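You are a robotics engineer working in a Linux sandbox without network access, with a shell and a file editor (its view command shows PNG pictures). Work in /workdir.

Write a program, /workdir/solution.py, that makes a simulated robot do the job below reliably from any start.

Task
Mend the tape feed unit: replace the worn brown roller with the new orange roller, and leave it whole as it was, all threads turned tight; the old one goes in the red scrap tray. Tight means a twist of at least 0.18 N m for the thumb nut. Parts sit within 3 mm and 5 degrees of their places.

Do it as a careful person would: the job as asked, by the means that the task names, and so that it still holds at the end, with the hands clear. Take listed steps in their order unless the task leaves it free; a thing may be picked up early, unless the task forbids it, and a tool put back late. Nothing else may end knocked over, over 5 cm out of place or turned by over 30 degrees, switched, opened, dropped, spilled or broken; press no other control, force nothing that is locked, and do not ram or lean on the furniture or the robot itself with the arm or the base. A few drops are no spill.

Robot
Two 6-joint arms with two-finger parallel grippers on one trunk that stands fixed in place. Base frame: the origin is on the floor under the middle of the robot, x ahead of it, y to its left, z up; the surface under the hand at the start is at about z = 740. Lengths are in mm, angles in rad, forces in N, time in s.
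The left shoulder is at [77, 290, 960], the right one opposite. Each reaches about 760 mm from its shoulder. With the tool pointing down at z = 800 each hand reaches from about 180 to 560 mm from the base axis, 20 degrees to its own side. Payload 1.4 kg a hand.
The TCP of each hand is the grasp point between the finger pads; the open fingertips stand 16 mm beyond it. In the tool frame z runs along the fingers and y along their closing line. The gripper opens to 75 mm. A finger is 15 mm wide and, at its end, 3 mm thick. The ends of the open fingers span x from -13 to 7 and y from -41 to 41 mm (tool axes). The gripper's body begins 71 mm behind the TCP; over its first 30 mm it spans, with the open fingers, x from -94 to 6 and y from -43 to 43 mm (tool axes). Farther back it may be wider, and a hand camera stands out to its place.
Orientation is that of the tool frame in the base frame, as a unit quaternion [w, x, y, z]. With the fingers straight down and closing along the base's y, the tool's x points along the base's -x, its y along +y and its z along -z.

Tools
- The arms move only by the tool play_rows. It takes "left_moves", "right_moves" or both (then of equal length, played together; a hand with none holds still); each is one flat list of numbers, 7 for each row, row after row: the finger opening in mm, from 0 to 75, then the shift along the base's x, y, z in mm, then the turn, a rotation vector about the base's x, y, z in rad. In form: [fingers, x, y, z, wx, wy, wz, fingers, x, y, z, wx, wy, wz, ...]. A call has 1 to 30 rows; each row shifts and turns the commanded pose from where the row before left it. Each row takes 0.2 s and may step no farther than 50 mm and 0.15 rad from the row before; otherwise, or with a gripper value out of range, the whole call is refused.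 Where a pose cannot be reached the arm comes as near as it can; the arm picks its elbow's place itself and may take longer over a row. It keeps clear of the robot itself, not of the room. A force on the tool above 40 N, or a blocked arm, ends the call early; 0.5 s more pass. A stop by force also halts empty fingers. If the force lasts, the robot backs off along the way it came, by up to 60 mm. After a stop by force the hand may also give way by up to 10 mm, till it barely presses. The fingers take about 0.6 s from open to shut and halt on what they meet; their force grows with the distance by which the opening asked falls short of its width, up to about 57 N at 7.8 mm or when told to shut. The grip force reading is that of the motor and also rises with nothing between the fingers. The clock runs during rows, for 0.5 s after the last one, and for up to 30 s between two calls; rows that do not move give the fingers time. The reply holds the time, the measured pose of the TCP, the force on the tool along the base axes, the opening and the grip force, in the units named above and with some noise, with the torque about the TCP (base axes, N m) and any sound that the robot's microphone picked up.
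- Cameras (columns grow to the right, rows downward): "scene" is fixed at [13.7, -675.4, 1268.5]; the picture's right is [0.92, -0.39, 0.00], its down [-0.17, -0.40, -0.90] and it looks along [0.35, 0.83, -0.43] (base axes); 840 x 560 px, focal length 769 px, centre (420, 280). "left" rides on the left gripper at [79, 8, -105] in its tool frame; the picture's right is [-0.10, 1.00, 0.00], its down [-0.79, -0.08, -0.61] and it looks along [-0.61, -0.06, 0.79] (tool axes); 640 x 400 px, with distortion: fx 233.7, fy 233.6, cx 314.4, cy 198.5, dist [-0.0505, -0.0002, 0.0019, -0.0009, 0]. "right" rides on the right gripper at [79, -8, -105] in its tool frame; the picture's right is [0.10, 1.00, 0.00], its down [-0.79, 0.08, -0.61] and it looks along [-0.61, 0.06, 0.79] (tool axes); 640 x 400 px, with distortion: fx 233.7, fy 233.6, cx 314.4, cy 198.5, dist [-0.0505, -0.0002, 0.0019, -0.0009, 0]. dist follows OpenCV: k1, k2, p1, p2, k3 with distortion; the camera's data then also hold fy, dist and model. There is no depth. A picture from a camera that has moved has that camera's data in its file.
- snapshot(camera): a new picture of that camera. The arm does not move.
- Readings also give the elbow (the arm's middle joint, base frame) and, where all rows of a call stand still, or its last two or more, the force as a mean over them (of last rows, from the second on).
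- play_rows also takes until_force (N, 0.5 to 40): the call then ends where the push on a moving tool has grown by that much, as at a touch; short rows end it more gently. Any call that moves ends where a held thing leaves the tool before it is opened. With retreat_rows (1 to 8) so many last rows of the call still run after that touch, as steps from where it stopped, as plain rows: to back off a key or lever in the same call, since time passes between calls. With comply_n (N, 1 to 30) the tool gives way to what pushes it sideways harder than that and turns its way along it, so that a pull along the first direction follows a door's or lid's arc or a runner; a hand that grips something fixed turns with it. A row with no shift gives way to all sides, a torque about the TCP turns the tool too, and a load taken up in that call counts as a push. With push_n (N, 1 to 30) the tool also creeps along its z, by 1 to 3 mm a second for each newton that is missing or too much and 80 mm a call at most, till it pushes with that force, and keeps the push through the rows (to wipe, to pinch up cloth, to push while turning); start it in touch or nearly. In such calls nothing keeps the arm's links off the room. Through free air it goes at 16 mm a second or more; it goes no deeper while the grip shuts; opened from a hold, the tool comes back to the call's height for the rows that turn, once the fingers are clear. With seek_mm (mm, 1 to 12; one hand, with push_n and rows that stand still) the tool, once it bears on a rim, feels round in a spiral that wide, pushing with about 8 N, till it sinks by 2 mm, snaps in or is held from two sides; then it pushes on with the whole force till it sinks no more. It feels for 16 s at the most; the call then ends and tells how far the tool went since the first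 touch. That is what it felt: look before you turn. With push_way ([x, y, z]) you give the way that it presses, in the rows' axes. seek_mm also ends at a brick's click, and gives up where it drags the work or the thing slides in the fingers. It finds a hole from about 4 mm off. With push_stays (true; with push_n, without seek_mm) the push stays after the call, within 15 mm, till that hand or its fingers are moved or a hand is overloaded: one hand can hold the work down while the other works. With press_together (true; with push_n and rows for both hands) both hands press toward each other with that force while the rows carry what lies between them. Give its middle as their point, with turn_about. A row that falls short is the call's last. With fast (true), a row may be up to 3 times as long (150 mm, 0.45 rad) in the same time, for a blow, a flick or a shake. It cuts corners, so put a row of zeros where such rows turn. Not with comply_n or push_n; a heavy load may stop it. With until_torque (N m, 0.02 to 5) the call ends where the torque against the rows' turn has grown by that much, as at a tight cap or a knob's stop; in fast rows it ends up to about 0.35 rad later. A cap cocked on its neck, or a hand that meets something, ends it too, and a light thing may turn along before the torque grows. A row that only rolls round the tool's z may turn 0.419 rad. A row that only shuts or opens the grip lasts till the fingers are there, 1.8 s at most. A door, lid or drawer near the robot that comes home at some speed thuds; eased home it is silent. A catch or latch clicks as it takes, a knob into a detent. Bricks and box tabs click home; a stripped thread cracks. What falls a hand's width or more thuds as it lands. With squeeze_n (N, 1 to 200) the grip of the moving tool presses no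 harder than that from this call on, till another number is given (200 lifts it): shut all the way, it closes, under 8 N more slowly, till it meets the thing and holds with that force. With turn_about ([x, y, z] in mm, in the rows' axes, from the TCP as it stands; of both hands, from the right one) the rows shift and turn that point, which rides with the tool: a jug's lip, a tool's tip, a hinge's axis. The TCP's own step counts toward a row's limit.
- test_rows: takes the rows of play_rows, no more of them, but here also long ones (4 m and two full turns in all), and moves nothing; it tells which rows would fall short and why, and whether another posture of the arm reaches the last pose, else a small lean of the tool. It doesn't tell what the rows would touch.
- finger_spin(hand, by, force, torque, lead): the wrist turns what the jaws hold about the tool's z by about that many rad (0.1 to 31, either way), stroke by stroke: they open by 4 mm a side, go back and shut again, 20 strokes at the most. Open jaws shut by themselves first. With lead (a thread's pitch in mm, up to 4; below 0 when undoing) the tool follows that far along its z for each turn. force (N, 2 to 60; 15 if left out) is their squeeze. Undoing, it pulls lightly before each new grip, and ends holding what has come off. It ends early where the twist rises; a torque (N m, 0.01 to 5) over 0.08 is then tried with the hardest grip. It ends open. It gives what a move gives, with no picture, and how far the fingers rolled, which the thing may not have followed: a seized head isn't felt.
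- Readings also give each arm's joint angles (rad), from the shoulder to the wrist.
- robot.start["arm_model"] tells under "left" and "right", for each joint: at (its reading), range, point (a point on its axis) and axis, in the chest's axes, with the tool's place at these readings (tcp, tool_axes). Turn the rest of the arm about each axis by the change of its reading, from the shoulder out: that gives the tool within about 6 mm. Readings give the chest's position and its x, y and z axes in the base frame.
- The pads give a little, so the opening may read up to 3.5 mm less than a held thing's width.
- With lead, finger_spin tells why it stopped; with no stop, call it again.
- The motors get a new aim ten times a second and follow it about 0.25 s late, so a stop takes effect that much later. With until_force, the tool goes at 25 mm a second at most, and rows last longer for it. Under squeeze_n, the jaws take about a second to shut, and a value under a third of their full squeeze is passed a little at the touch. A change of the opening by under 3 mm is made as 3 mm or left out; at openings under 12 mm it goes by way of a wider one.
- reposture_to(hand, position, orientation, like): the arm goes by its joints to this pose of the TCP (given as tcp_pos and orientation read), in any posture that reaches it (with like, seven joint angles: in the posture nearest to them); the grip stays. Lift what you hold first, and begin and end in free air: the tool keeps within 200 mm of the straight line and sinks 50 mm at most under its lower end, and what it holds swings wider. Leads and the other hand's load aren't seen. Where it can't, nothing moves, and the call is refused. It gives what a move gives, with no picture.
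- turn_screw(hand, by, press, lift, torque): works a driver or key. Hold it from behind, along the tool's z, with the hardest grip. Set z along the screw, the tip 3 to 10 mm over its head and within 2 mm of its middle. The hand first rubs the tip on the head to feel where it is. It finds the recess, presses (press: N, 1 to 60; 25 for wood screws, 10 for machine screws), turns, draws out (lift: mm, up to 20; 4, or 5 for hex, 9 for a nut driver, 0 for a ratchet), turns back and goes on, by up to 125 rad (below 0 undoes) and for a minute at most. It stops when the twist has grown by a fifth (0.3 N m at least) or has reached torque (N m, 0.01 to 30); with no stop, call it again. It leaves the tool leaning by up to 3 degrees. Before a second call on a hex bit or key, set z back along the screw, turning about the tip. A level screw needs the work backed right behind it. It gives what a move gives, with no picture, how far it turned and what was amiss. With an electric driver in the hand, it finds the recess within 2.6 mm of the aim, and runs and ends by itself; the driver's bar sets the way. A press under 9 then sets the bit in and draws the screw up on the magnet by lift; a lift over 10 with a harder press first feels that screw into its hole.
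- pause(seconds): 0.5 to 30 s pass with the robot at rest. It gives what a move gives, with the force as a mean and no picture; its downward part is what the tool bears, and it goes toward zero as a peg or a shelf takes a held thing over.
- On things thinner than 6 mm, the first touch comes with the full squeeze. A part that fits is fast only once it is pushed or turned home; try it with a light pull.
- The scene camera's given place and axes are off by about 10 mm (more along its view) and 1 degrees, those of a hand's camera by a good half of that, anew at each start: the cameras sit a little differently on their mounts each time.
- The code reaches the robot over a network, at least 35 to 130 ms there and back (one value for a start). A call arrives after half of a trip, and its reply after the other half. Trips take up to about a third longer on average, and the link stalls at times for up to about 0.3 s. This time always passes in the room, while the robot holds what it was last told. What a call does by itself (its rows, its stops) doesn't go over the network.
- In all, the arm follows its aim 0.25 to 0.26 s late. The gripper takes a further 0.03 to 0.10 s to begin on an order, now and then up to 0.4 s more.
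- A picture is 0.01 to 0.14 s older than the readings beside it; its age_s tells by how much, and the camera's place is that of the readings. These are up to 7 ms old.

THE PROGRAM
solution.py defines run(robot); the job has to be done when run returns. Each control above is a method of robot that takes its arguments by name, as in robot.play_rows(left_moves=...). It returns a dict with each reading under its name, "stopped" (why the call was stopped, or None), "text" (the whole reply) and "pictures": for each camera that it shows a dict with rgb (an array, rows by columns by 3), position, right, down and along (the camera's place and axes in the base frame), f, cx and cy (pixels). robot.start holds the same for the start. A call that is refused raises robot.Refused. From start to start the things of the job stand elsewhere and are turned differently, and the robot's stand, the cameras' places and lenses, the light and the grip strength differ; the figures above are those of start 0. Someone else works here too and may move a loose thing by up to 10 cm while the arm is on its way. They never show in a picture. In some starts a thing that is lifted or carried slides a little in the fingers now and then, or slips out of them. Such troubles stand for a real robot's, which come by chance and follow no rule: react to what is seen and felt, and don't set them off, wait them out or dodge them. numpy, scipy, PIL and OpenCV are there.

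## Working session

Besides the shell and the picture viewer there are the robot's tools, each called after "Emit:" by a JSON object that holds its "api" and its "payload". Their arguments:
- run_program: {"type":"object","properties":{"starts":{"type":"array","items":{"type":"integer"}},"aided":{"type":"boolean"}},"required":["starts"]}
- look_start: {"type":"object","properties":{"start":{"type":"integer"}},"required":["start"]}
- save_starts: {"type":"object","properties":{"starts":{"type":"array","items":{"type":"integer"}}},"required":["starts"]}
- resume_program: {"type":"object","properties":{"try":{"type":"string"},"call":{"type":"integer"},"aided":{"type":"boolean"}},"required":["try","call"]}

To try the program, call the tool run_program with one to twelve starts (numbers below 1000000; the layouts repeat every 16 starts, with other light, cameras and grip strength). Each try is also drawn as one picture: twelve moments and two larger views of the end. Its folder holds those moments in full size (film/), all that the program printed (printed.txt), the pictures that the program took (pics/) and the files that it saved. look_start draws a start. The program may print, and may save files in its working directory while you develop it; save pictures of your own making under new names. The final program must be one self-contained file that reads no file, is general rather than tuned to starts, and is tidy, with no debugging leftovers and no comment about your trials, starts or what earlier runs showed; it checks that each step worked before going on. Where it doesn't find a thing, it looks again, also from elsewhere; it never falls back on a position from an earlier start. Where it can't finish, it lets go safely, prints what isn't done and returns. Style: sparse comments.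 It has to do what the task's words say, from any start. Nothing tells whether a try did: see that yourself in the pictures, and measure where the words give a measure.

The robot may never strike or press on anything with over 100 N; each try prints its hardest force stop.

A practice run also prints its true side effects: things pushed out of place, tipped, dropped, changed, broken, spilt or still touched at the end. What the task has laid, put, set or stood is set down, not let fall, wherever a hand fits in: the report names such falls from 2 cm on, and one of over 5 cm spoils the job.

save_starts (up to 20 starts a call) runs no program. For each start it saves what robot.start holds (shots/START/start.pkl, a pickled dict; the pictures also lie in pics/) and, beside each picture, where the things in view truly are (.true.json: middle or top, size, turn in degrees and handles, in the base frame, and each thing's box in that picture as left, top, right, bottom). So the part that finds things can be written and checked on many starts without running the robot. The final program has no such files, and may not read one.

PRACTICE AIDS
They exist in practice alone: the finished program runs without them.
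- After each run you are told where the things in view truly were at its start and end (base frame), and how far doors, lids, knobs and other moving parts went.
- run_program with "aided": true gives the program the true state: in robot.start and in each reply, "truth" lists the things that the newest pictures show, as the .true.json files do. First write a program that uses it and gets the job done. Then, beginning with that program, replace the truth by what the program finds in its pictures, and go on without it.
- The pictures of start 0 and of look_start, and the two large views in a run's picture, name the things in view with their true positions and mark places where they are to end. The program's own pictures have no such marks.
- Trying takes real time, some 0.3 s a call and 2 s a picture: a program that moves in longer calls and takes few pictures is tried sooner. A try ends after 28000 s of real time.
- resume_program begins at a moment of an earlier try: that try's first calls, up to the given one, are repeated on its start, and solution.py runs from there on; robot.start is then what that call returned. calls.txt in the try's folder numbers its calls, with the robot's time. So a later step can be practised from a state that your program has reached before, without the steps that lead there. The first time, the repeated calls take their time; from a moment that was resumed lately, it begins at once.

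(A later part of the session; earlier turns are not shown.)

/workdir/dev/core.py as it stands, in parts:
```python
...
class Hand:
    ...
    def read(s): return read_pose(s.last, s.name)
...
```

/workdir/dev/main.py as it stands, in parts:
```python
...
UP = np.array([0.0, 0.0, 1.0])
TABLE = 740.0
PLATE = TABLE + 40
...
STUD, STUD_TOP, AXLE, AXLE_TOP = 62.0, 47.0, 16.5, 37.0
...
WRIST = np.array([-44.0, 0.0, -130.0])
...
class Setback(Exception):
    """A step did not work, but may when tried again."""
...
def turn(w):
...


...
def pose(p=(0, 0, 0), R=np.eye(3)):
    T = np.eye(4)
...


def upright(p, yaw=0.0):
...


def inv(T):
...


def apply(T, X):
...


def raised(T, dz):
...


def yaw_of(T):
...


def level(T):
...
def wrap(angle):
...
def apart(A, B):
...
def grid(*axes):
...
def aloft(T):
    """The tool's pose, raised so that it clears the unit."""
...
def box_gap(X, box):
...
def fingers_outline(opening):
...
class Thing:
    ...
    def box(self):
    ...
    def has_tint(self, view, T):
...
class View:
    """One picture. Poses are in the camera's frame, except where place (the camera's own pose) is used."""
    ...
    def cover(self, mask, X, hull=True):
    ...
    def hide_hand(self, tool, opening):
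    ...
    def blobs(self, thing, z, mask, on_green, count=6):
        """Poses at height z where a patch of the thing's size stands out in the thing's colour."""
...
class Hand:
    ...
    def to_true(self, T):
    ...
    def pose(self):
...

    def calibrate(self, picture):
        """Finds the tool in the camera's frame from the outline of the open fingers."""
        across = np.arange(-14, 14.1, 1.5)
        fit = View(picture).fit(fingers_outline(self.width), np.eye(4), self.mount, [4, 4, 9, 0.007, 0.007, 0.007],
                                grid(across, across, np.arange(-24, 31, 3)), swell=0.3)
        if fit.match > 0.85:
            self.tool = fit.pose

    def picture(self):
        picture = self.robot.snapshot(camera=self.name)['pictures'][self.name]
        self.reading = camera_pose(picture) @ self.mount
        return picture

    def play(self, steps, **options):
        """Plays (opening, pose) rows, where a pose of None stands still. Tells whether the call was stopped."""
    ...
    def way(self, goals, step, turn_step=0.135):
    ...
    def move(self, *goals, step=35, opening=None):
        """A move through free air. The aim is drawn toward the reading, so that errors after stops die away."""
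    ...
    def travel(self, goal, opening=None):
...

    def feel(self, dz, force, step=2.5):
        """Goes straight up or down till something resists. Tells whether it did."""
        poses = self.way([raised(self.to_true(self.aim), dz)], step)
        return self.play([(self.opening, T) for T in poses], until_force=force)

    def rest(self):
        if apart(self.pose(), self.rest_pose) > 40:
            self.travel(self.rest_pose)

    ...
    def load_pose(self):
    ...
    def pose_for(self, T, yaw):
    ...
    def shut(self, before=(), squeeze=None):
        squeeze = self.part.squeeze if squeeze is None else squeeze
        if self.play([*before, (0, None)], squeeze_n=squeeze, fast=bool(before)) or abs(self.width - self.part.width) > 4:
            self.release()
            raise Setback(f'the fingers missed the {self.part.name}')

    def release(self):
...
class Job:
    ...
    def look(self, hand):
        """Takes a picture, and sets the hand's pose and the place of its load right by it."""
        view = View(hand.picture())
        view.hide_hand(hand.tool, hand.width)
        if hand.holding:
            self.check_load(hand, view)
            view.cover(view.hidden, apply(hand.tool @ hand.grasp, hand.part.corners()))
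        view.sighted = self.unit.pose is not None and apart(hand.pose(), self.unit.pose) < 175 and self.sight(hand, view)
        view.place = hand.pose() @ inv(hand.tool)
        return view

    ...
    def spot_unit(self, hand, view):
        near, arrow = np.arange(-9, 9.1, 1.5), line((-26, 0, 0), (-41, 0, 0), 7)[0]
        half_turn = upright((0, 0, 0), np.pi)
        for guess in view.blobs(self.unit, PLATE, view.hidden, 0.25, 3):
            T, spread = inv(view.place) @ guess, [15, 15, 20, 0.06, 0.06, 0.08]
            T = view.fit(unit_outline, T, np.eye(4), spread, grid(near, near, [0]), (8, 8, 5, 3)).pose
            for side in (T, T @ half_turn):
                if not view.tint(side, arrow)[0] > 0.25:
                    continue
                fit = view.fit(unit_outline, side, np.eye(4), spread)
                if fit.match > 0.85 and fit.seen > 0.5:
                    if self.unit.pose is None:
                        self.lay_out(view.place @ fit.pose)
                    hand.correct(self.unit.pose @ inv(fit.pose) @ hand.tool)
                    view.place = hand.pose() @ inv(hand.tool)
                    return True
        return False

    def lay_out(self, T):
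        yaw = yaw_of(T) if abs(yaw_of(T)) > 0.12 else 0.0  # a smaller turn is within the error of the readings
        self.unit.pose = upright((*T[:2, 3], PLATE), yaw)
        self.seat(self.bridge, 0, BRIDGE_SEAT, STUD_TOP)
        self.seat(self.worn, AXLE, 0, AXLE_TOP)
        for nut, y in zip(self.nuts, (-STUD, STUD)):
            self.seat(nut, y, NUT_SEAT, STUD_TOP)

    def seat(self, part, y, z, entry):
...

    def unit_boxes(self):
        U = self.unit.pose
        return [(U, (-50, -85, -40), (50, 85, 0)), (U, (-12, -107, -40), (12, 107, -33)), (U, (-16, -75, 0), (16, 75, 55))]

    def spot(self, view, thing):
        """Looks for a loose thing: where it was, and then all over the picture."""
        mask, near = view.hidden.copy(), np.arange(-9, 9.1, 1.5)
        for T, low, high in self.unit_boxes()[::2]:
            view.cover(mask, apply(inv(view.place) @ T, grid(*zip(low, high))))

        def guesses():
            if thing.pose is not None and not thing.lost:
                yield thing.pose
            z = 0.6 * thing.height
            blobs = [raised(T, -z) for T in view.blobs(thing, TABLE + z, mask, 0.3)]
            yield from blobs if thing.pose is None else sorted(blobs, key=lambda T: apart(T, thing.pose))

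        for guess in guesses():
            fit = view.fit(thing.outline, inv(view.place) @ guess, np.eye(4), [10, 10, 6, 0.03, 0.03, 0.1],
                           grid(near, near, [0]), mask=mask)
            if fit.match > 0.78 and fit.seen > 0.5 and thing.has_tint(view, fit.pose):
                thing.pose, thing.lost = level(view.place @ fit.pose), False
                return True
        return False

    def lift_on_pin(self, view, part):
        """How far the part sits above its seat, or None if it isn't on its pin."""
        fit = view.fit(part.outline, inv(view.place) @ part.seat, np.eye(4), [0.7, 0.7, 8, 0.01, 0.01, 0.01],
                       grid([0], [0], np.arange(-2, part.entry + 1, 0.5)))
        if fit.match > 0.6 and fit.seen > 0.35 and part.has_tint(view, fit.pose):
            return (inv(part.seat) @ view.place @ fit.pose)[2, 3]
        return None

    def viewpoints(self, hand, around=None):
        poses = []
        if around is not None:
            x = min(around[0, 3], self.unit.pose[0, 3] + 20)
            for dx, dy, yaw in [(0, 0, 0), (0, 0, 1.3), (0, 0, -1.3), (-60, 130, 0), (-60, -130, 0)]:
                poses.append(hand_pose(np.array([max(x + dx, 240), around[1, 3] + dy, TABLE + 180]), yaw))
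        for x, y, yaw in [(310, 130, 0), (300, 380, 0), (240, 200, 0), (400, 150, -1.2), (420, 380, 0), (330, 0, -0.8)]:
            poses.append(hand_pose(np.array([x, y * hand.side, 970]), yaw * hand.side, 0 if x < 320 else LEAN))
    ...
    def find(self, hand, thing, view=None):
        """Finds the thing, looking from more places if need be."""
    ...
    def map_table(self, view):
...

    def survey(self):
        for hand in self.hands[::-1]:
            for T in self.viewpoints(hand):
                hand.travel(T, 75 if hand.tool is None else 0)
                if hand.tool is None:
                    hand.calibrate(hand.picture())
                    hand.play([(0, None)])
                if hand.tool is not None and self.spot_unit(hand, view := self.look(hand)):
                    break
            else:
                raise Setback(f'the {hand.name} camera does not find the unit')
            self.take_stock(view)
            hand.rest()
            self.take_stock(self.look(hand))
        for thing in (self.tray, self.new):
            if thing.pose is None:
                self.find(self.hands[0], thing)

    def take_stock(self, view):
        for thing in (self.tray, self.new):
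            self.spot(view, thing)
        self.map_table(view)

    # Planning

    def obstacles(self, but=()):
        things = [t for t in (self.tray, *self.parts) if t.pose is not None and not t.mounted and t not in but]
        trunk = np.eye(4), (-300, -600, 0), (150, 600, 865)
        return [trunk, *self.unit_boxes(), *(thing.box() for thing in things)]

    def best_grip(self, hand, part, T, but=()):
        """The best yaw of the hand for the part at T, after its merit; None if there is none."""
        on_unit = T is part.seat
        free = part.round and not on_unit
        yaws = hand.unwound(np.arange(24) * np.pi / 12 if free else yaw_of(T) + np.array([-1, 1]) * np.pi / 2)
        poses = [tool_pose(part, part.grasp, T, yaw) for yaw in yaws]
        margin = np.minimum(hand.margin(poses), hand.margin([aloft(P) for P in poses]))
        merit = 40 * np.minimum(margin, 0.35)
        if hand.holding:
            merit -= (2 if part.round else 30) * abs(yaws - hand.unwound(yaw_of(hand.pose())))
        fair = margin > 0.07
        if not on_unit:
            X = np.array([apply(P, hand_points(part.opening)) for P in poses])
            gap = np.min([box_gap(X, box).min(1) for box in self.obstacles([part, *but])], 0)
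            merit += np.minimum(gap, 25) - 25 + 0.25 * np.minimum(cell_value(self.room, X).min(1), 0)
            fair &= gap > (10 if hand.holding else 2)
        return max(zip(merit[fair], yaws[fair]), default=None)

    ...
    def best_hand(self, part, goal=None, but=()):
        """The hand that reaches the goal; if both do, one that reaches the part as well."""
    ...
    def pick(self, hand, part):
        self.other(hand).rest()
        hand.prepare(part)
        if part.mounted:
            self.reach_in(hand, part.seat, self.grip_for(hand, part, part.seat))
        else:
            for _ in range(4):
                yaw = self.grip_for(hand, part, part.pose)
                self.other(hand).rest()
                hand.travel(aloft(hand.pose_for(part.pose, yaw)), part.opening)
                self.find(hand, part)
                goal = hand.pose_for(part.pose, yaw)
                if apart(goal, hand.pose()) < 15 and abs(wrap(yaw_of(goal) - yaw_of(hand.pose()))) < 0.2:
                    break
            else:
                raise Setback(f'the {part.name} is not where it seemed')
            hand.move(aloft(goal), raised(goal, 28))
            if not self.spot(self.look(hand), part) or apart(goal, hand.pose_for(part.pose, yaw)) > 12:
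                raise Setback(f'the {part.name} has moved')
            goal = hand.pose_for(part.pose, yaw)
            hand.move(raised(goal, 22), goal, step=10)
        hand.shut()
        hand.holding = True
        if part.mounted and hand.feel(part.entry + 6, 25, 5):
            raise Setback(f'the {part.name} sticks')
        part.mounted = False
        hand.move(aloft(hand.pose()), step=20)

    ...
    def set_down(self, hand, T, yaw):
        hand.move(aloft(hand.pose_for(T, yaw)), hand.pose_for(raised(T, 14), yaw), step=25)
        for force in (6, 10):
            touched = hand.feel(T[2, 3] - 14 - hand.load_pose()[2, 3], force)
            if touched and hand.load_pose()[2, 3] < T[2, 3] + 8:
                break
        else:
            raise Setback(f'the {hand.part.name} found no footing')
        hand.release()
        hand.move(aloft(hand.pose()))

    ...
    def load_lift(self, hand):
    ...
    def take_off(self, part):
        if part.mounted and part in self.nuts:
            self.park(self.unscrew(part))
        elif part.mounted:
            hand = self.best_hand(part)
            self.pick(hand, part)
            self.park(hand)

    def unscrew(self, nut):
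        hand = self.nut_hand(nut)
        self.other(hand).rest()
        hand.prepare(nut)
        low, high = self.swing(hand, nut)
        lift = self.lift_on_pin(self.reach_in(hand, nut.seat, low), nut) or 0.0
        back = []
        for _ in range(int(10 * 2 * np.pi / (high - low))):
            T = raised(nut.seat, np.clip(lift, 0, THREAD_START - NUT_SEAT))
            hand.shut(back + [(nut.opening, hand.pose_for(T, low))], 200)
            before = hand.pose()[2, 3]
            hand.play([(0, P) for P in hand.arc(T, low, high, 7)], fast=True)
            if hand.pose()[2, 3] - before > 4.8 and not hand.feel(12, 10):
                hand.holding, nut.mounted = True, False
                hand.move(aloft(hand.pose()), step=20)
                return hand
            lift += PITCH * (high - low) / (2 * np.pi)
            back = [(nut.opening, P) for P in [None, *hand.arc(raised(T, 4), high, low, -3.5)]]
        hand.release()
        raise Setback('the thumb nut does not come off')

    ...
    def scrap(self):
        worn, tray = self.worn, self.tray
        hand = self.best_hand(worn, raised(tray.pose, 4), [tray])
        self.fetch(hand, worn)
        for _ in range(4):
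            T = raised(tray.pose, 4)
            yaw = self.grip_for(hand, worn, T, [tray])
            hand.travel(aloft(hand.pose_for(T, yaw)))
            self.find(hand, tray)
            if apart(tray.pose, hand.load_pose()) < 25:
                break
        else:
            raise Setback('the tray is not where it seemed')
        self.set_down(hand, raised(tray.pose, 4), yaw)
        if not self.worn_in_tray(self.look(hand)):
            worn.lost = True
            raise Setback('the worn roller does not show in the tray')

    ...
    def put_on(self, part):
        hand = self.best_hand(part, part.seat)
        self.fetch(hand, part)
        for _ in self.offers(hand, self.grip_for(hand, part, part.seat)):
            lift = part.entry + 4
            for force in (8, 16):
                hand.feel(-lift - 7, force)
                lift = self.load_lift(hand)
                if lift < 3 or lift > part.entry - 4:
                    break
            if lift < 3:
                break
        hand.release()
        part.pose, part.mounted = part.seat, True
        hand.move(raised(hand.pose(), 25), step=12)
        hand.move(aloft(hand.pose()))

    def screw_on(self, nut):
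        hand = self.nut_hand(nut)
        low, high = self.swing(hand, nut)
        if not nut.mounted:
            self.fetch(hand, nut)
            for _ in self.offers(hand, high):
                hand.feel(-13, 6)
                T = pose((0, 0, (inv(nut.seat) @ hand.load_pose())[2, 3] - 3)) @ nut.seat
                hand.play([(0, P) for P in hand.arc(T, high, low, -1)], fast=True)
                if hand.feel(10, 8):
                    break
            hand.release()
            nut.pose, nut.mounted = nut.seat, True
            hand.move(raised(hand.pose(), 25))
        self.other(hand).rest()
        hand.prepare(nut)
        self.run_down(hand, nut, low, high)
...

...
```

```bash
        for tries in range(6):
            try:
                if tries:
                    self.recover()
                return step()
            except Setback as setback:
                print(f'Trying again: {setback}.')
        raise Impasse('too many setbacks')

    def withdraw(self):
        for hand in sorted(self.hands, key=lambda h: h.pose()[2, 3]):
            for action in (lambda: hand.holding and self.park(hand), lambda: hand.part and hand.release(), hand.rest):
                try:
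                    action()
                except (Setback, Impasse) as trouble:
                    print(f'While withdrawing: {trouble}.')

    def run(self):
        first, second = self.nuts
        steps = [('find the unit, the new roller and the tray', self.survey),
                 ('take the first thumb nut off', lambda: self.take_off(first)),
                 ('take the second thumb nut off', lambda: self.take_off(second)),
                 ('take the bridge off', lambda: self.take_off(self.bridge)),
                 ('tell which roller is the worn one', self.tell_rollers_apart),
                 ('put the worn roller in the scrap tray', self.scrap),
                 ('put the orange roller on', lambda: self.put_on(self.new)),
                 ('put the bridge back', lambda: self.put_on(self.bridge)),
                 ('screw the first thumb nut tight', lambda: self.screw_on(first)),
                 ('screw the second thumb nut tight', lambda: self.screw_on(second))]
        try:
            while steps:
                self.attempt(steps[0][1])
                print(f'Done: {steps.pop(0)[0]}.')
        except Impasse as impasse:
            print(f'Stopped, because {impasse}. Not done: {"; ".join(name for name, _ in steps)}.')
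        self.withdraw()


def run(robot):
    Job(robot).run()
'''
s=s.replace('''def box_gap(X, box):''','''def aloft(T):
    """The tool's pose, raised so that it clears the unit."""
    return raised(T, max(TRAVEL - apply(T, PAD)[2], 0))


def tool_pose(part, grasp, T, yaw):
    """Where the tool is when it holds the part at T, turned as near to the yaw as the part's symmetry allows."""
    spin = wrap(yaw - yaw_of(T @ inv(grasp)))
    return T @ upright((0, 0, 0), spin if part.round else np.pi * round(spin / np.pi)) @ inv(grasp)


def box_gap(X, box):''')
s=s.replace('''def wrap(angle):''','''def level(T):
    return upright(T[:3, 3], yaw_of(T))


def wrap(angle):''')
s=s.replace('''        self.grip, self.squeeze = grip, squeeze
        self.round = self.width == self.length
        self.pose, self.seat, self.entry, self.mounted = None, None, None, False
''','''        self.round = self.width == self.length
        self.grip, self.squeeze, self.opening = grip, squeeze, self.width + 15
        self.grasp = grip and inv(hand_pose(grip * UP, np.pi / 2))
        self.pose, self.seat, self.entry = None, None, None
        self.mounted = self.lost = False
''')
s=s.replace('''        self.picture, self.place = picture, None
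''','''        self.picture, self.place = picture, None
        self.sighted = self.load_seen = False
''')
s=s.replace("        self.table = np.zeros(CELLS.shape[:2], bool)\n","        self.table, self.room = np.zeros(CELLS.shape[:2], bool), None\n")
open('main.py','w').write(s)
E
cat > harness.py <<'E'
"""Dev only: records every reply, can replay an earlier try, prints details."""
import sys, pickle, os, time, traceback, json
sys.path.insert(0,'/workdir/dev')
import numpy as np
np.set_printoptions(precision=1,suppress=True,linewidth=220,legacy='1.25')
class End(BaseException): pass
class Rec:
    def __init__(s, robot, replay=None, upto=None):
        s.robot=robot; s.log=[]; s.old=[]; s.truth={}; s.n=0; s.Refused=getattr(robot,'Refused',type('R',(Exception,),{}))
        if replay:
            L=load(replay); s.start=L[0][2]; s.old=L[1:]
            if robot is not None: upto=min(range(1,len(L)),key=lambda i:abs(L[i][2].get('time',-9)-robot.start['time'])) if upto is None else upto
            if upto: s.old=s.old[:upto]
        else: s.start=robot.start
        s.f=open('log.pkl','wb') if robot is not None else None
        s.keep('start',{},s.start)
    def keep(s,name,kw,r):
        if s.f: pickle.dump((name,kw,r),s.f); s.f.flush()
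        s.last=r
    def __getattr__(s,name):
        def call(**kw):
            s.n+=1
            if s.old:
                n,k,r=s.old.pop(0)
                if n!=name or set(k)!=set(kw): print('REPLAY MISMATCH',s.n,n,name,list(k),list(kw)); raise End()
            elif s.robot is None: raise End()
            else: r=getattr(s.robot,name)(**kw)
            s.keep(name,kw,r); return r
        return call
def load(run):
    L=[]; f=open(f'/workdir/runs/{run}/log.pkl','rb')
    while True:
        try: L.append(pickle.load(f))
        except Exception: return L
def instrument(m,rec):
    deg=np.degrees
    def caller():
        f=sys._getframe(2); n=[]
        while f and len(n)<3:
            if f.f_code.co_filename.endswith('main.py') and f.f_code.co_name not in('<lambda>','attempt','run'): n.append(f.f_code.co_name)
            f=f.f_back
        return '<'.join(n)
    note=m.Hand.note
    def n2(s,r):
        note(s,r); h=s.name
        if hasattr(s,'aim'):
            T=s.pose(); x=[k for k in r if 'out of reach' in k]
            print(f"#{rec.n} {r['time']:.1f} {h[0]} {caller()[5:]} pad {m.apply(T,m.PAD)} yaw {deg(m.yaw_of(T)):.0f} F {np.array(r[h+'_wrist_force'])} tq {r[h+'_wrist_torque'][2]} g {s.width}",(r['stopped'] or '')[:110],r[x[0]] if x else '',*[f'{k}: {r[k]}' for k in r if 'sound' in k or 'heard' in k or 'micro' in k])
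    m.Hand.note=n2
    fit=m.View.fit
    def f2(s,outline,*a,**k):
        f=fit(s,outline,*a,**k); s.__dict__.setdefault('fits',[]).append((outline,f)); FITS.append(f'{outline.__name__[:4]} {f.match:.2f}/{f.seen:.2f}'); return f
    m.View.fit=f2; FITS=[]
    def flush():
        t=' '.join(FITS[-8:]); FITS.clear(); return t
    NAMES={'orange roller':'orange roller','worn roller':'worn brown roller','bridge':'bearing bridge','thumb nut':'thumb nut','scrap tray':'red scrap tray'}
    st=rec.start.get('truth'); U0=None
    if st:
        c=[t['centre'] for t in st if t['name']=='red scrap tray inside' and 0] 
        n=[t['centre'] for t in st if t['name']=='bearing bridge']
        if n: U0=np.array(n[0])-[0,-.5,34]
    def vs(job,part,T):
        tr=[t for t in rec.last.get('truth') or [] if t['name']==NAMES[part.name]]
        if not tr or U0 is None: return ''
        p=m.apply(m.inv(job.unit.pose)@T,[0,0,part.height/2]); t=min(tr,key=lambda t:np.linalg.norm(t['centre']-U0-p))
        return f"err {p-(t['centre']-U0)} tilt {t['tilt']}"
    look=m.Job.look
    def l2(s,h):
        FITS.clear(); v=look(s,h); rec.view=v; rec.job=s
        t=f"#{rec.n} look {caller()} {flush()} sighted {v.sighted} shift {h.shift} {deg(m.rotvec(h.tilt))}"
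        if h.holding:
            D=m.inv(h.part.grasp)@h.grasp; L=m.inv(s.unit.pose)@h.load_pose()
            t+=f" grasp {h.grasp[:3,3]-h.part.grasp[:3,3]} {deg(m.rotvec(h.grasp[:3,:3]@h.part.grasp[:3,:3].T))} load {L[:3,3]} {deg(m.yaw_of(L)):.1f} {vs(s,h.part,h.load_pose())}"
        print(t)
        if HOOK: HOOK[0](rec,s,h,v)
        return v
    m.Job.look=l2
    spot=m.Job.spot
    def s2(s,v,th,*a,**k):
        r=spot(s,v,th,*a,**k); print('     spot',th.name,r,flush(),(m.inv(s.unit.pose)@th.pose)[:3,3] if r else '',vs(s,th,th.pose) if r else ''); return r
    m.Job.spot=s2
    lp=m.Job.lift_on_pin
    def p2(s,v,part):
        r=lp(s,v,part); print('     lift',r and round(r,2),flush(),vs(s,part,m.raised(part.seat,r)) if r is not None else ''); return r
    m.Job.lift_on_pin=p2
HOOK=[]
def go(robot,replay=None,upto=None,patch=None):
    import importlib, main as m
    m=importlib.reload(m)
    rec=Rec(robot,replay,upto); instrument(m,rec)
    if patch: patch(m,rec)
    t=time.time()
    try: m.run(rec)
    except End: print('END')
    except Exception: traceback.print_exc(file=sys.stdout)
    print('wall',time.time()-t)
    return rec
if __name__=='__main__': go(None,sys.argv[1])
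E
cat > /workdir/solution.py <<'E'
import sys; sys.path.insert(0,'/workdir/dev')
import harness
def run(robot): harness.go(robot)
E
python3 -c "import main"; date
```

```text
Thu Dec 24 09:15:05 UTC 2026
```

Emit:
{"api": "run_program", "payload": {"starts": [1], "aided": true}}

```text
start 1: the program ran to its end; ended at 147 s after 97 calls; force stops 0; side effects: none; picture: runs/017_start1/film.png
truly, at the start (base frame, mm): blue pinch roller middle [467.0, -3.0, 794.0], turned -90.0 degrees; orange roller middle [363.0, -53.0, 751.0], turned -35.0 degrees; bearing bridge middle [467.0, 13.0, 814.0], turned -90.0 degrees; thumb nut middle [467.0, 75.0, 826.0], turned -90.0 degrees; thumb nut middle [467.0, -49.0, 826.0], turned -90.0 degrees; worn brown roller middle [467.0, 30.0, 791.0], turned -90.0 degrees; red scrap tray inside top [517.0, 313.0, 744.0], turned -87.0 degrees; red scrap tray middle [517.0, 313.0, 757.0], turned -87.0 degrees
truly, at the end (base frame, mm): blue pinch roller middle [467.0, -3.0, 794.0], turned -90.0 degrees; orange roller middle [363.0, -53.0, 751.0], turned -35.0 degrees; bearing bridge middle [467.0, 13.0, 814.0], turned -90.0 degrees; thumb nut middle [467.0, 75.0, 826.0], turned -90.0 degrees; thumb nut middle [497.0, -50.0, 788.0], turned -156.0 degrees; worn brown roller middle [467.0, 30.0, 791.0], turned -90.0 degrees; red scrap tray inside top [517.0, 313.0, 744.0], turned -87.0 degrees; red scrap tray middle [517.0, 313.0, 757.0], turned -87.0 degrees
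-0.01 g 40.1  
#77 126.8 r move<recover pad [471.7 -36.2 863.3] yaw -75 F [-6.5 -3.9 -1.6] tq 0.0 g 40.1  
#78 127.8 r move<travel pad [471.3 -35.2 864.2] yaw -75 F [1.9 1.3 0.2] tq 0.02 g 40.1  
#79 look look_at_unit<reach_in<unscrew unit 0.94/0.59 sighted True shift [ 9.6 16.3 -0.2] [-3.5  1.3  1.8]
#80 128.8 r move<reach_in pad [469.9 -35.4 850. ] yaw -75 F [5.3 4.1 1.5] tq 0.03 g 40.1  
#81 look look_at_unit<reach_in<unscrew unit 0.91/0.65 sighted True shift [ 8.8 16.1 -0.1] [-3.6  1.3  1.7]
#82 130.3 r move<reach_in pad [471.5 -35.2 833.9] yaw -75 F [-1.4 -0.7  1.4] tq 0.01 g 40.1  
     lift None nut_ 0.00/0.00 
#83 131.8 r shut<unscrew pad [471.1 -35.7 830.4] yaw -75 F [3.9 2.2 1.2] tq 0.0 g 5.2  
#84 132.8 r release<shut pad [470.7 -35.2 830.5] yaw -75 F [-2.6 -2.  -0.3] tq 0.01 g 40.1  
Trying again: the fingers missed the thumb nut.
#85 133.7 l move<recover pad [305.2 379.8 968.8] yaw 1 F [-2.4 -0.6 -0.7] tq 0.0 g 0.0  
#86 134.5 r release<recover pad [470.6 -35.  830.5] yaw -75 F [-2.1 -1.7 -1.3] tq -0.01 g 40.1  
#87 135.8 r move<recover pad [469.7 -35.1 863.3] yaw -75 F [-0.6 -0.4 -2.2] tq 0.03 g 40.1  
#88 136.7 r move<travel pad [471.4 -35.1 865. ] yaw -75 F [-3.4 -2.3 -1. ] tq 0.03 g 40.1  
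#89 look look_at_unit<reach_in<unscrew unit 0.95/0.60 sighted True shift [ 9.6 16.4 -0.4] [-3.4  1.5  1.9]
#90 137.8 r move<reach_in pad [470.2 -35.3 850.1] yaw -75 F [9.  5.9 0.5] tq 0.02 g 40.1  
#91 look look_at_unit<reach_in<unscrew unit 0.91/0.65 sighted True shift [ 8.5 17.2 -0.5] [-3.6  1.3  1.9]
#92 139.3 r move<reach_in pad [471.1 -35.5 833.3] yaw -75 F [0.  0.7 2.4] tq 0.02 g 40.1  
     lift None nut_ 0.00/0.00 
#93 140.7 r shut<unscrew pad [471.7 -36.5 831.2] yaw -75 F [1.  0.7 1.7] tq -0.01 g 5.2  
#94 141.8 r release<shut pad [471.1 -35.8 831.3] yaw -75 F [1.7 1.4 1.6] tq 0.0 g 40.1  
Trying again: the fingers missed the thumb nut.
Stopped, because too many setbacks. Not done: take the first thumb nut off; take the second thumb nut off; take the bridge off; tell which roller is the worn one; put the worn roller in the scrap tray; put the orange roller on; put the bridge back; screw the first thumb nut tight; screw the second thumb nut tight.
#95 142.6 r release<withdraw pad [471.1 -35.9 831.3] yaw -75 F [2.  0.6 1.7] tq 0.02 g 40.1  
#96 143.5 r move<travel pad [470.9 -36.8 862.1] yaw -75 F [-4.4 -2.6 -1.8] tq 0.02 g 40.1  
#97 146.7 r move<travel pad [ 298.2 -379.9  969.6] yaw -1 F [-0.9 -0.7 -2.3] tq -0.05 g 40.1  
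wall 263.0405054092407
```

```bash
cd /workdir; head -62 runs/017_start1/printed.txt | cut -c1-210
```

```text
#1 2.9 r move<travel pad [ 306.5 -127.5  969.9] yaw 0 F [-3.6 -2.7 -2.3] tq 0.06 g 75.0  
#3 4.4 r survey pad [ 306.8 -128.3  969.4] yaw 0 F [-1.1 -0.5 -1.6] tq -0.05 g 0.0  
#4 look survey  sighted False shift [0. 0. 0.] [0. 0. 0.]
     spot scrap tray True unit 0.93/1.00 unit 0.93/1.00 tray 1.00/1.00 [ 45.8 296.  -39.2] err [-4.2 -3.5  1.3] tilt 0
     spot orange roller True roll 0.95/1.00 [-103.5  -66.2  -41. ] err [ 0.5  0.3 -1. ] tilt 0
#5 8.8 r move<travel pad [ 301.7 -379.9  968. ] yaw 0 F [-1.9  1.1 -1.5] tq -0.01 g 0.0  
#6 look survey  sighted False shift [ 8.3 17.6  1.1] [-3.8  0.6  1.9]
     spot scrap tray False tray 0.00/0.00 tray 1.00/0.67 tray 0.24/0.55 tray 0.27/1.00 tray 0.00/0.00 tray 0.30/1.00 tray 0.25/1.00  
     spot orange roller True roll 0.40/1.00 roll 1.00/1.00 [-95.2 -87.7 -51.3] err [  8.8 -21.2 -11.3] tilt 0
#7 11.2 l move<travel pad [309.5 131.1 971.3] yaw -0 F [-3.3  3.5 -3. ] tq -0.06 g 75.0  
#9 12.8 l survey pad [310.3 131.4 970.6] yaw -0 F [ 2.1 -1.1  0.4] tq -0.01 g 0.0  
#10 look survey  sighted False shift [0. 0. 0.] [0. 0. 0.]
#11 16.4 l move<travel pad [298.4 382.5 971.4] yaw 0 F [-2.6 -0.6 -1.5] tq 0.0 g 0.0  
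#12 look survey  sighted False shift [0. 0. 0.] [0. 0. 0.]
#13 19.6 l move<travel pad [239.7 197.6 969.6] yaw -0 F [-3.1  0.6 -2.4] tq -0.01 g 0.0  
#14 look survey  sighted False shift [0. 0. 0.] [0. 0. 0.]
     spot scrap tray True unit 0.42/0.80 unit 0.89/0.98 unit 0.88/0.98 tray 1.00/0.65 [ 46.5 298.7 -37.8] err [-3.5 -0.8  2.7] tilt 0
     spot orange roller True roll 1.00/1.00 [-96.4 -76.5 -51.6] err [  7.6 -10.  -11.6] tilt 0
#15 22.8 l move<travel pad [302.  379.7 969.2] yaw 0 F [-3.7 -1.2 -1.6] tq 0.0 g 0.0  
#16 look survey  sighted False shift [ 7.7 17.   3.3] [-1.2  0.9  1.3]
     spot scrap tray False tray 1.00/0.43 tray 1.00/0.43 tray 0.33/0.82 tray 0.00/0.00 tray 0.32/1.00 tray 0.48/0.48 tray 0.36/0.70  
     spot orange roller True roll 1.00/1.00 [-105.9  -78.9  -55.7] err [ -1.9 -12.4 -15.7] tilt 0
Done: find the unit, the new roller and the tray.
#17 27.1 r move<travel pad [469.8 -37.  866.5] yaw -75 F [-8.6 -5.5 -1.4] tq 0.08 g 40.0  
#18 look look_at_unit<reach_in<unscrew unit 1.00/0.59 sighted True shift [ 8.2 17.2  0.3] [-3.6  1.   1.8]
#19 28.1 r move<reach_in pad [470.  -36.7 852.7] yaw -75 F [ 0.3 -0.3  2.4] tq 0.02 g 40.0  
#20 look look_at_unit<reach_in<unscrew unit 1.00/0.61 sighted True shift [ 8.  16.9  0.5] [-3.6  1.1  1.7]
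#21 29.6 r move<reach_in pad [471.  -36.4 831.5] yaw -75 F [1.3 0.2 1.4] tq 0.0 g 40.0  
     lift -0.25 nut_ 1.00/1.00 err [ 0.   0.5 -0.2] tilt 0
#22 30.8 r shut<unscrew pad [471.2 -36.5 830.7] yaw -75 F [-6.1 -5.2 -0.5] tq -0.03 g 24.2  
#23 33.5 r unscrew<take_off pad [468.9 -35.  833.3] yaw 145 F [ 5.2  3.  -2.7] tq -0.04 g 24.2  
#24 37.1 r shut<unscrew pad [471.  -36.7 830.3] yaw -75 F [-6.8 -4.7 -0.2] tq 0.04 g 24.6  
#25 39.8 r unscrew<take_off pad [468.3 -35.3 832.8] yaw 144 F [-6.7 -3.8 -5.2] tq -0.03 g 24.6  
#26 43.4 r shut<unscrew pad [471.6 -37.  831.2] yaw -75 F [2.2 0.2 1.9] tq 0.01 g 24.8  
#27 46.1 r unscrew<take_off pad [468.2 -35.4 833.4] yaw 144 F [-8.6 -4.2 -9.3] tq -0.05 g 24.8  
#28 49.7 r shut<unscrew pad [471.4 -37.2 831.4] yaw -75 F [-1.8 -0.6  1.2] tq 0.04 g 24.3  
#29 52.4 r unscrew<take_off pad [468.4 -35.7 834. ] yaw 144 F [-10.8  -3.8  -8.7] tq -0.05 g 24.2  
#30 56.0 r shut<unscrew pad [471.3 -37.2 832.9] yaw -75 F [-6.8 -5.  -0.1] tq 0.03 g 24.6  
#31 58.7 r unscrew<take_off pad [467.7 -34.7 835.5] yaw 145 F [-3.5 -1.9 -6.9] tq -0.02 g 24.6  
#32 62.4 r shut<unscrew pad [471.1 -36.8 833.6] yaw -75 F [-6.9 -5.4 -0.2] tq 0.0 g 24.8  
#33 65.0 r unscrew<take_off pad [468.6 -35.6 835.9] yaw 144 F [-11.   -5.5  -6.7] tq -0.07 g 24.8  
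#34 68.7 r shut<unscrew pad [471.5 -36.5 834.6] yaw -75 F [-5.  -3.3 -0.6] tq 0.02 g 24.3  
#35 71.3 r unscrew<take_off pad [468.9 -35.4 837.1] yaw 144 F [-0.5  0.5 -7.6] tq -0.05 g 24.3  
#36 75.4 r shut<unscrew pad [471.2 -36.2 834.7] yaw -75 F [-7.1 -4.2  0.1] tq -0.03 g 24.5  
#37 78.2 r unscrew<take_off pad [468.4 -35.5 837.1] yaw 145 F [-13.6  -6.8 -10.2] tq -0.01 g 24.5  
#38 81.8 r shut<unscrew pad [471.2 -37.1 836.1] yaw -75 F [-3.4 -3.3  0.2] tq 0.04 g 24.8  
#39 84.5 r unscrew<take_off pad [468.1 -35.5 838.6] yaw 144 F [-9.6 -4.  -7.5] tq -0.04 g 24.8  
#40 88.1 r shut<unscrew pad [471.3 -36.9 837. ] yaw -75 F [ 1.2 -0.6  2.2] tq 0.0 g 24.4  
#41 90.9 r unscrew<take_off pad [471.5 -34.4 844.2] yaw 145 F [1.8 1.8 0.5] tq -0.07 g 24.3  
#42 92.8 r feel<unscrew pad [471.3 -34.5 854.1] yaw 145 F [-4.6 -2.6 -0.1] tq -0.01 g 24.3 stopped in row 5 (right hand): the force on the tool changed by as much as was asked; the commanded pose now l 
#43 96.5 r shut<unscrew pad [471.3 -37.5 836.9] yaw -75 F [-5.6 -4.   0.2] tq 0.05 g 0.0  
#44 97.5 r release<shut pad [470.5 -38.  834.9] yaw -75 F [4.4 2.2 1.4] tq 0.02 g 40.0  
Trying again: the fingers missed the thumb nut.
#45 98.4 l move<recover pad [303.5 379.4 969.1] yaw 1 F [-3.6 -0.5 -2.1] tq -0.03 g 0.0  
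#46 99.2 r release<recover pad [470.4 -38.  834.9] yaw -75 F [ 4.8  2.2 -0.3] tq 0.01 g 40.0  
#47 100.3 r move<recover pad [469.3 -39.6 861.9] yaw -75 F [ 1.2  0.5 -3.1] tq 0.01 g 40.0  
#48 101.2 r move<travel pad [471.4 -37.1 866.1] yaw -75 F [-3.  -3.1 -0.4] tq 0.06 g 40.0  
#49 look look_at_unit<reach_in<unscrew unit 0.95/0.56 sighted True shift [ 9.  16.2  0.3] [-3.5  1.2  1.7]
#50 102.3 r move<reach_in pad [471.2 -36.2 852.6] yaw -75 F [-3.7 -2.4  0.4] tq 0.05 g 40.0  
#51 look look_at_unit<reach_in<unscrew unit 0.91/0.60 sighted True shift [ 9.1 15.7  0.6] [-3.5  1.3  1.7]
#52 103.7 r move<reach_in pad [471.5 -35.9 832. ] yaw -75 F [ 0.7 -1.7  1.8] tq 0.03 g 40.0  
     lift None nut_ 0.00/0.00 
```

```bash
cd /workdir/dev; python3 - <<'E'
s=open('main.py').read()
def rep(a,b,n=1):
    global s
    assert s.count(a)>=1,a
    s=s.replace(a,b)
def between(a,b,new):
    global s
    i=s.index(a); j=s.index(b,i); s=s[:i]+new+s[j:]
between('    def feel(self','    def rest(self','''    def sink(self, depth, step=3.0, give=3.5):
        """Goes down step by step till the hand stays behind by the give. Tells whether it did."""
        start, aim = self.pose()[2, 3], self.to_true(self.aim)
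        for d in np.arange(step, depth + step, step):
            stopped = self.play([(self.opening, raised(aim, -d))])
            sunk = start - self.pose()[2, 3]
            if stopped or d - sunk > give:
                self.play([(self.opening, raised(aim, -sunk - 1))])
                return True
        return False

    def pull(self, height):
        """Goes up, and tells how far the hand has followed."""
        start = self.pose()[2, 3]
        aim = self.to_true(self.aim)
        self.play([(self.opening, T) for T in self.way([raised(aim, start + height - aim[2, 3])], 5)], until_force=30)
        return self.pose()[2, 3] - start

''')
rep('''        view = View(hand.picture())
        view.hide_hand(hand.tool, hand.width)
        if hand.holding:''','''        view = View(hand.picture())
        if hand.tool is None and not hand.calibrate(view):
            return None
        view.hide_hand(hand.tool, hand.width)
        if hand.holding:''')
between('    def calibrate(self','    def picture(self','''    def calibrate(self, view):
        """Finds the tool in the camera's frame from the outline of the open fingers."""
        across = np.arange(-14, 14.1, 1.5)
        fit = view.fit(fingers_outline(self.width), np.eye(4), self.mount, [4, 4, 9, 0.007, 0.007, 0.007],
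                       grid(across, across, np.arange(-24, 31, 3)), swell=0.3)
        if fit.match > 0.85:
            self.tool = fit.pose
        return self.tool is not None

''')
rep("self.lay_out(view.place @ fit.pose)","self.lay_out(hand.reading, inv(fit.pose) @ hand.tool)")
between('    def lay_out(','        self.seat(self.bridge','''    def lay_out(self, reading, tool_on_unit):
        yaw = wrap(yaw_of(reading) - yaw_of(tool_on_unit))
        yaw = yaw if abs(yaw) > 0.12 else 0.0  # a smaller turn is within the error of the readings
        x, y, _ = apply(reading, WRIST) - turn(yaw * UP) @ apply(tool_on_unit, WRIST)
        self.unit.pose = upright((x, y, PLATE), yaw)
''')
between('    def unit_boxes(','    def lift_on_pin(','''    def unit_boxes(self):
        """The body, the lugs and what stands on the plate."""
        spans = [((-50, -85, -40), (50, 85, 0)), ((-12, -107, -40), (12, 107, -33)), ((-5, -21, 0), (5, 21, AXLE_TOP))]
        spans += [((-7, y - 7, 0), (7, y + 7, STUD_TOP)) for y in (-STUD, STUD)]
        y = -(inv(self.unit.pose) @ self.worn.seat)[1, 3]
        spans.append(((-15, y - 15, 0), (15, y + 15, 29)))
        return [(self.unit.pose, *span) for span in spans] + [part.box() for part in self.parts if part.mounted]

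    def masked(self, view, boxes):
        mask = view.hidden.copy()
        for T, low, high in boxes:
            view.cover(mask, apply(inv(view.place) @ T, grid(*zip(low, high))))
        return mask

    def guesses(self, view, thing):
        """Where the thing was, then patches of its colour on the table and on the plate; each with what hides it."""
        boxes, z = self.unit_boxes(), 0.6 * thing.height
        masks = {TABLE: self.masked(view, boxes), PLATE: view.hidden}
        if thing.pose is not None and not thing.lost:
            yield thing.pose, masks[PLATE if on_unit(thing) else TABLE]
        found = [(raised(T, -z), masks[TABLE]) for T in view.blobs(thing, TABLE + z, masks[TABLE], 0.3)]
        if thing.lost:
            found += [(raised(T, -z), view.hidden) for T in view.blobs(thing, PLATE + z, self.masked(view, boxes[2:]), 0)
                      if box_gap(T[:3, 3] - 20 * UP, boxes[0]) < 3]
        yield from found if thing.pose is None else sorted(found, key=lambda guess: apart(guess[0], thing.pose))

    def spot(self, view, thing):
        if thing.lost and thing.seat is not None and self.lift_on_pin(view, thing) is not None:
            thing.pose, thing.lost, thing.mounted = thing.seat, False, True
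            return True
        near = np.arange(-9, 9.1, 1.5)
        for guess, mask in self.guesses(view, thing):
            fit = view.fit(thing.outline, inv(view.place) @ guess, np.eye(4), [10, 10, 6, 0.03, 0.03, 0.1],
                           grid(near, near, [0]), mask=mask)
            if fit.match > 0.78 and fit.seen > 0.5 and thing.has_tint(view, fit.pose):
                thing.pose, thing.lost = level(view.place @ fit.pose), False
                return True
        return False

''')
rep('''def tool_pose(part''','''def on_unit(thing):
    return thing.pose[2, 3] > (TABLE + PLATE) / 2


def tool_pose(part''')
rep("        on_unit = T is part.seat\n        free = part.round and not on_unit\n","        seated = T is part.seat\n        free = part.round and not seated\n")
rep("        if not on_unit:\n","        if not seated:\n")
between('    def survey(self','    # Planning','''    def survey(self):
        for hand in self.hands[::-1]:
            for T in self.viewpoints(hand):
                hand.travel(T, 75)
                view = self.look(hand)
                if view and self.spot_unit(hand, view):
                    break
            else:
                raise Setback(f'the {hand.name} camera does not find the unit')
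            self.take_stock(view)
            hand.travel(hand.rest_pose, 0)
            self.take_stock(self.look(hand))
        for thing in (self.tray, self.new):
            if thing.pose is None:
                self.find(self.hands[0], thing)

    def take_stock(self, view):
        for thing in (self.tray, self.new):
            if thing.pose is None:
                self.spot(view, thing)
        self.map_table(view)

''')
rep('''            self.release()
            raise Setback(f'the fingers missed''','''            self.release()
            self.part.lost, self.part.mounted = True, False
            raise Setback(f'the fingers missed''')
rep('''        hand.holding = True
        if part.mounted and hand.feel(part.entry + 6, 25, 5):
            raise Setback(f'the {part.name} sticks')
        part.mounted = False
''','''        hand.holding, mounted, part.mounted = True, part.mounted, False
        if mounted and hand.pull(part.entry + 8) < part.entry:
            hand.sink(part.entry + 10)
            hand.release()
            part.pose, part.mounted = part.seat, True
            raise Setback(f'the {part.name} sticks')
''')
between('        hand.move(aloft(hand.pose_for(T, yaw)), hand.pose_for(raised(T, 14)','        hand.release()\n        hand.move(aloft(hand.pose()))\n\n    def park','''        hand.move(aloft(hand.pose_for(T, yaw)), hand.pose_for(raised(T, 9), yaw), step=20)
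        if not hand.sink(27):
            raise Setback(f'the {hand.part.name} found no footing')
''')
rep("        elif part.mounted:\n            hand = self.best_hand(part)","        elif on_unit(part):\n            hand = self.best_hand(part)")
rep("> 4.8 and not hand.feel(12, 10):","> 4.5 and hand.pull(10) > 5.5:")
between('            lift = part.entry + 4\n','        hand.release()\n        part.pose, part.mounted = part.seat, True\n        hand.move(raised(hand.pose(), 25), step=12)','''            hand.sink(part.entry + 14, 4)
            lift = self.load_lift(hand)
            if 3 < lift < part.entry - 4:
                hand.sink(lift + 12, 4, 8)
                lift = self.load_lift(hand)
            if lift < 3:
                break
''')
rep("hand.feel(-13, 6)","hand.sink(15)")
rep("if hand.feel(10, 8):","if hand.pull(10) < 5:")
rep("(inv(nut.seat) @ hand.load_pose())[2, 3] - 3)) @ nut.seat","(inv(nut.seat) @ hand.load_pose())[2, 3] - 4)) @ nut.seat")
rep('''        worn, tray = self.worn, self.tray
''','''        worn, tray = self.worn, self.tray
''')
open('main.py','w').write(s)
E
sed -i 's/rec.view=v; rec.job=s$/rec.view=v; rec.job=s\n        if v is None: print("look None",flush()); return v/' harness.py; python3 -c "import main,harness"
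```

```text
(no output)
```

Emit:
{"api": "run_program", "payload": {"starts": [1,12], "aided": true}}

```text
start 1: the program ran to its end; ended at 819 s after 561 calls; force stops 0; side effects: none; picture: runs/018_start1/film.png
truly, at the start (base frame, mm): blue pinch roller middle [467.0, -3.0, 794.0], turned -90.0 degrees; orange roller middle [363.0, -53.0, 751.0], turned -35.0 degrees; bearing bridge middle [467.0, 13.0, 814.0], turned -90.0 degrees; thumb nut middle [467.0, 75.0, 826.0], turned -90.0 degrees; thumb nut middle [467.0, -49.0, 826.0], turned -90.0 degrees; worn brown roller middle [467.0, 30.0, 791.0], turned -90.0 degrees; red scrap tray inside top [517.0, 313.0, 744.0], turned -87.0 degrees; red scrap tray middle [517.0, 313.0, 757.0], turned -87.0 degrees
truly, at the end (base frame, mm): blue pinch roller middle [467.0, -3.0, 794.0], turned -90.0 degrees; orange roller middle [467.0, 30.0, 791.0], turned -124.0 degrees; bearing bridge middle [467.0, 13.0, 814.0], turned -90.0 degrees; thumb nut middle [348.0, 38.0, 753.0], turned -42.0 degrees; thumb nut middle [467.0, -49.0, 826.0], turned -67.0 degrees; worn brown roller middle [519.0, 314.0, 755.0], turned -75.0 degrees; red scrap tray inside top [520.0, 314.0, 744.0], turned -87.0 degrees; red scrap tray middle [520.0, 314.0, 757.0], turned -87.0 degrees
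1.00  
#545 797.9 l move<travel pad [297.  169.7 919.2] yaw -0 F [ 4.2 -2.5  1.6] tq -0.06 g 40.7  
#546 look find<pick<fetch  sighted False shift [-4.1 -0.9 -1.5] [-0.4  1.   1.2]
     spot thumb nut False nut_ 0.47/1.00 nut_ 0.47/1.00 nut_ 0.38/1.00 nut_ 0.18/1.00 nut_ 0.18/1.00 nut_ 0.40/1.00 nut_ 0.40/1.00  
#547 800.7 l move<travel pad [296.1 -89.1 920.9] yaw -0 F [-4.8  8.3 -1.8] tq -0.08 g 40.7  
#548 look find<pick<fetch  sighted False shift [-4.1 -0.9 -1.5] [-0.4  1.   1.2]
     spot thumb nut True nut_ 0.90/1.00 [-106.4   32.2  -58.1] err [ 12.6   7.7 -23.1] tilt 90
#549 802.8 l move<travel pad [357.7  43.6 863.1] yaw 1 F [ 4.5 -3.1  0. ] tq 0.08 g 40.7  
#550 look find<pick<fetch unit 0.87/0.92 unit 0.87/0.92 sighted True shift [-2.7  2.6  0.5] [-1.2  1.3  0.9]
     spot thumb nut False nut_ 0.60/1.00 nut_ 0.60/1.00 nut_ 0.40/1.00 nut_ 0.42/1.00 nut_ 0.22/1.00 nut_ 0.20/1.00 nut_ 0.42/1.00  
#551 804.2 l move<travel pad [357.1  41.7 919. ] yaw -0 F [ 1.3 -0.5 -2.5] tq -0.06 g 40.7  
#552 look find<pick<fetch unit 0.91/1.00 sighted True shift [-2.4  2.3 -0. ] [-1.2  1.2  1.1]
     spot thumb nut False nut_ 0.62/1.00 nut_ 0.60/1.00 nut_ 0.42/1.00 nut_ 0.38/1.00 nut_ 0.23/1.00 nut_ 0.40/1.00 nut_ 0.42/1.00  
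#553 807.4 l move<travel pad [357.7  41.4 921.8] yaw -74 F [-4.4  2.  -1. ] tq 0.06 g 40.7  
#554 look find<pick<fetch unit 0.97/1.00 sighted True shift [-3.8 -0.8 -1.4] [-0.4  1.   1.2]
     spot thumb nut False nut_ 0.48/1.00 nut_ 0.55/1.00  
#555 810.5 l move<travel pad [297.2 170.  920.1] yaw -0 F [ 4.1 -3.2 -0.2] tq -0.07 g 40.7  
#556 look find<pick<fetch  sighted False shift [-3.8 -0.8 -1.4] [-0.4  1.   1.2]
     spot thumb nut False nut_ 0.45/1.00 nut_ 0.45/1.00 nut_ 0.37/1.00 nut_ 0.38/1.00 nut_ 0.18/1.00 nut_ 0.18/1.00 nut_ 0.42/1.00  
#557 813.2 l move<travel pad [298.7 -89.7 920.2] yaw -0 F [-3.1  6.4 -1. ] tq -0.04 g 40.7  
#558 look find<pick<fetch  sighted False shift [-3.8 -0.8 -1.4] [-0.4  1.   1.2]
     spot thumb nut True nut_ 0.87/1.00 [-106.8   32.9  -57.5] err [ 12.2   8.4 -22.5] tilt 90
Trying again: the thumb nut is not where it seemed.
Stopped, because too many setbacks. Not done: screw the second thumb nut tight.
#559 814.2 l release<withdraw pad [298.7 -89.7 920.3] yaw -0 F [-3.6  5.4 -2.4] tq -0.03 g 40.7  
#560 817.9 l move<travel pad [300.8 379.4 970.4] yaw 0 F [2.6 0.1 1.5] tq 0.05 g 40.7  
#561 818.8 r release<withdraw pad [ 300.3 -379.6  972.2] yaw -0 F [-0.3  0.5 -0.1] tq -0.01 g 40.0  
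wall 1243.3120884895325

start 12: the program ran to its end; ended at 582 s after 354 calls; force stops 0; side effects: none; picture: runs/018_start12/film.png
truly, at the start (base frame, mm): blue pinch roller middle [467.0, -153.0, 794.0], turned -90.0 degrees; orange roller middle [453.0, -289.0, 751.0], turned 117.0 degrees; bearing bridge middle [467.0, -137.0, 814.0], turned -90.0 degrees; thumb nut middle [467.0, -75.0, 826.0], turned -90.0 degrees; thumb nut middle [467.0, -199.0, 826.0], turned -90.0 degrees; worn brown roller middle [467.0, -120.0, 791.0], turned -90.0 degrees; red scrap tray inside top [517.0, 163.0, 744.0], turned -87.0 degrees; leaflet middle [641.0, -170.0, 873.0], turned -84.0 degrees; red scrap tray middle [517.0, 163.0, 757.0], turned -87.0 degrees
truly, at the end (base frame, mm): blue pinch roller middle [467.0, -153.0, 794.0], turned -90.0 degrees; orange roller middle [467.0, -120.0, 791.0], turned 176.0 degrees; bearing bridge middle [467.0, -136.0, 814.0], turned -90.0 degrees; thumb nut middle [467.0, -199.0, 826.0], turned 173.0 degrees; thumb nut middle [467.0, -75.0, 826.0], turned 26.0 degrees; worn brown roller middle [519.0, 166.0, 755.0], turned -104.0 degrees; red scrap tray inside top [517.0, 163.0, 744.0], turned -87.0 degrees; red scrap tray middle [517.0, 163.0, 757.0], turned -87.0 degrees; leaflet middle [641.0, -170.0, 873.0], turned -84.0 degrees
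.5] yaw -84 F [-8.9 -5.2 -0.8] tq 0.09 g 24.4  
#332 540.9 r shut<run_down pad [459.2 -72.9 831.7] yaw 135 F [-7.  -3.2  0. ] tq -0.03 g 24.9  
#333 543.5 r run_down<screw_on pad [456.8 -75.5 830.9] yaw -84 F [-9.1 -5.8  0. ] tq 0.06 g 24.6  
#334 548.3 r shut<run_down pad [459.3 -72.8 831.9] yaw 135 F [-4.4 -2.4  1.1] tq -0.03 g 24.9  
#335 551.3 r run_down<screw_on pad [457.  -75.4 831.1] yaw -84 F [7.4 3.5 4.2] tq 0.08 g 24.9  
#336 555.9 r shut<run_down pad [459.4 -73.1 829.8] yaw 135 F [-1.9 -2.   0.1] tq 0.02 g 24.6  
#337 558.7 r run_down<screw_on pad [457.3 -75.3 829.2] yaw -78 F [5.5 3.8 2.8] tq -0.1 g 24.6 stopped in row 10 (right hand): the torque grew by the amount asked; the commanded pose is now the measured on 
#338 561.6 r run_down<screw_on pad [460.4 -73.5 831.6] yaw 135 F [ 0.3  0.1 -0.1] tq -0.06 g 39.5  
#339 look look_at_unit<run_down<screw_on unit 1.00/0.58 sighted True shift [-6.8  1.9  0.4] [-1.7  0.3 -1.9]
     lift 0.14 nut_ 0.95/1.00 err [0.  0.5 0.1] tilt 0
#340 563.3 r move<tighten pad [458.7 -75.1 828.5] yaw 118 F [ 2.9  2.2 -0.7] tq 0.03 g 39.5  
#341 565.2 r shut<tighten pad [460.3 -73.3 830.5] yaw 118 F [-3.3 -0.6 -0.6] tq 0.07 g 24.9  
#342 566.5 r tighten<screw_on pad [460.6 -72.6 830.7] yaw 109 F [7.  3.1 1.5] tq 0.18 g 24.6  
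#343 567.7 r tighten<screw_on pad [460.7 -71.1 830.9] yaw 100 F [8.6 2.6 2. ] tq 0.31 g 24.4  
#344 568.9 r tighten<screw_on pad [461.8 -70.5 830.6] yaw 91 F [-6.6 -2.5 -1.1] tq 0.27 g 24.9  
#345 570.2 r tighten<screw_on pad [462.2 -72.6 830.6] yaw 80 F [-2.2 -1.  -1. ] tq 0.2 g 24.9  
#346 571.5 r tighten<screw_on pad [462.9 -72.4 830.7] yaw 71 F [6.5 2.9 0.9] tq 0.36 g 24.4  
#347 572.9 r tighten<screw_on pad [464.  -71.2 831. ] yaw 62 F [ 0.  -0.7 -0.2] tq 0.4 g 24.9  
#348 574.1 r tighten<screw_on pad [466.  -70.7 830.9] yaw 51 F [-2.6 -1.8  0.2] tq 0.22 g 24.9  
#349 575.3 r tighten<screw_on pad [465.3 -72.4 830.5] yaw 41 F [-3.6 -1.7  0.3] tq 0.22 g 24.4  
#350 576.3 r release<tighten pad [463.  -73.2 830.3] yaw 40 F [-0.1 -0.7 -0.5] tq 0.03 g 40.3  
#351 577.2 r move<screw_on pad [463.7 -72.7 862.7] yaw 40 F [-2.2 -0.2 -1.8] tq -0.01 g 40.3  
Done: screw the second thumb nut tight.
#352 578.0 r release<withdraw pad [463.9 -72.8 862.9] yaw 40 F [-0.5 -0.7 -2.4] tq 0.02 g 40.3  
#353 581.0 r move<travel pad [ 300.3 -376.7  971.1] yaw -0 F [ 0.4  0.3 -1.9] tq -0.02 g 40.3  
#354 581.8 l release<withdraw pad [300.  379.7 970.6] yaw -0 F [-0.4 -0.3  0.6] tq -0.03 g 46.2  
wall 957.2171890735626
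```

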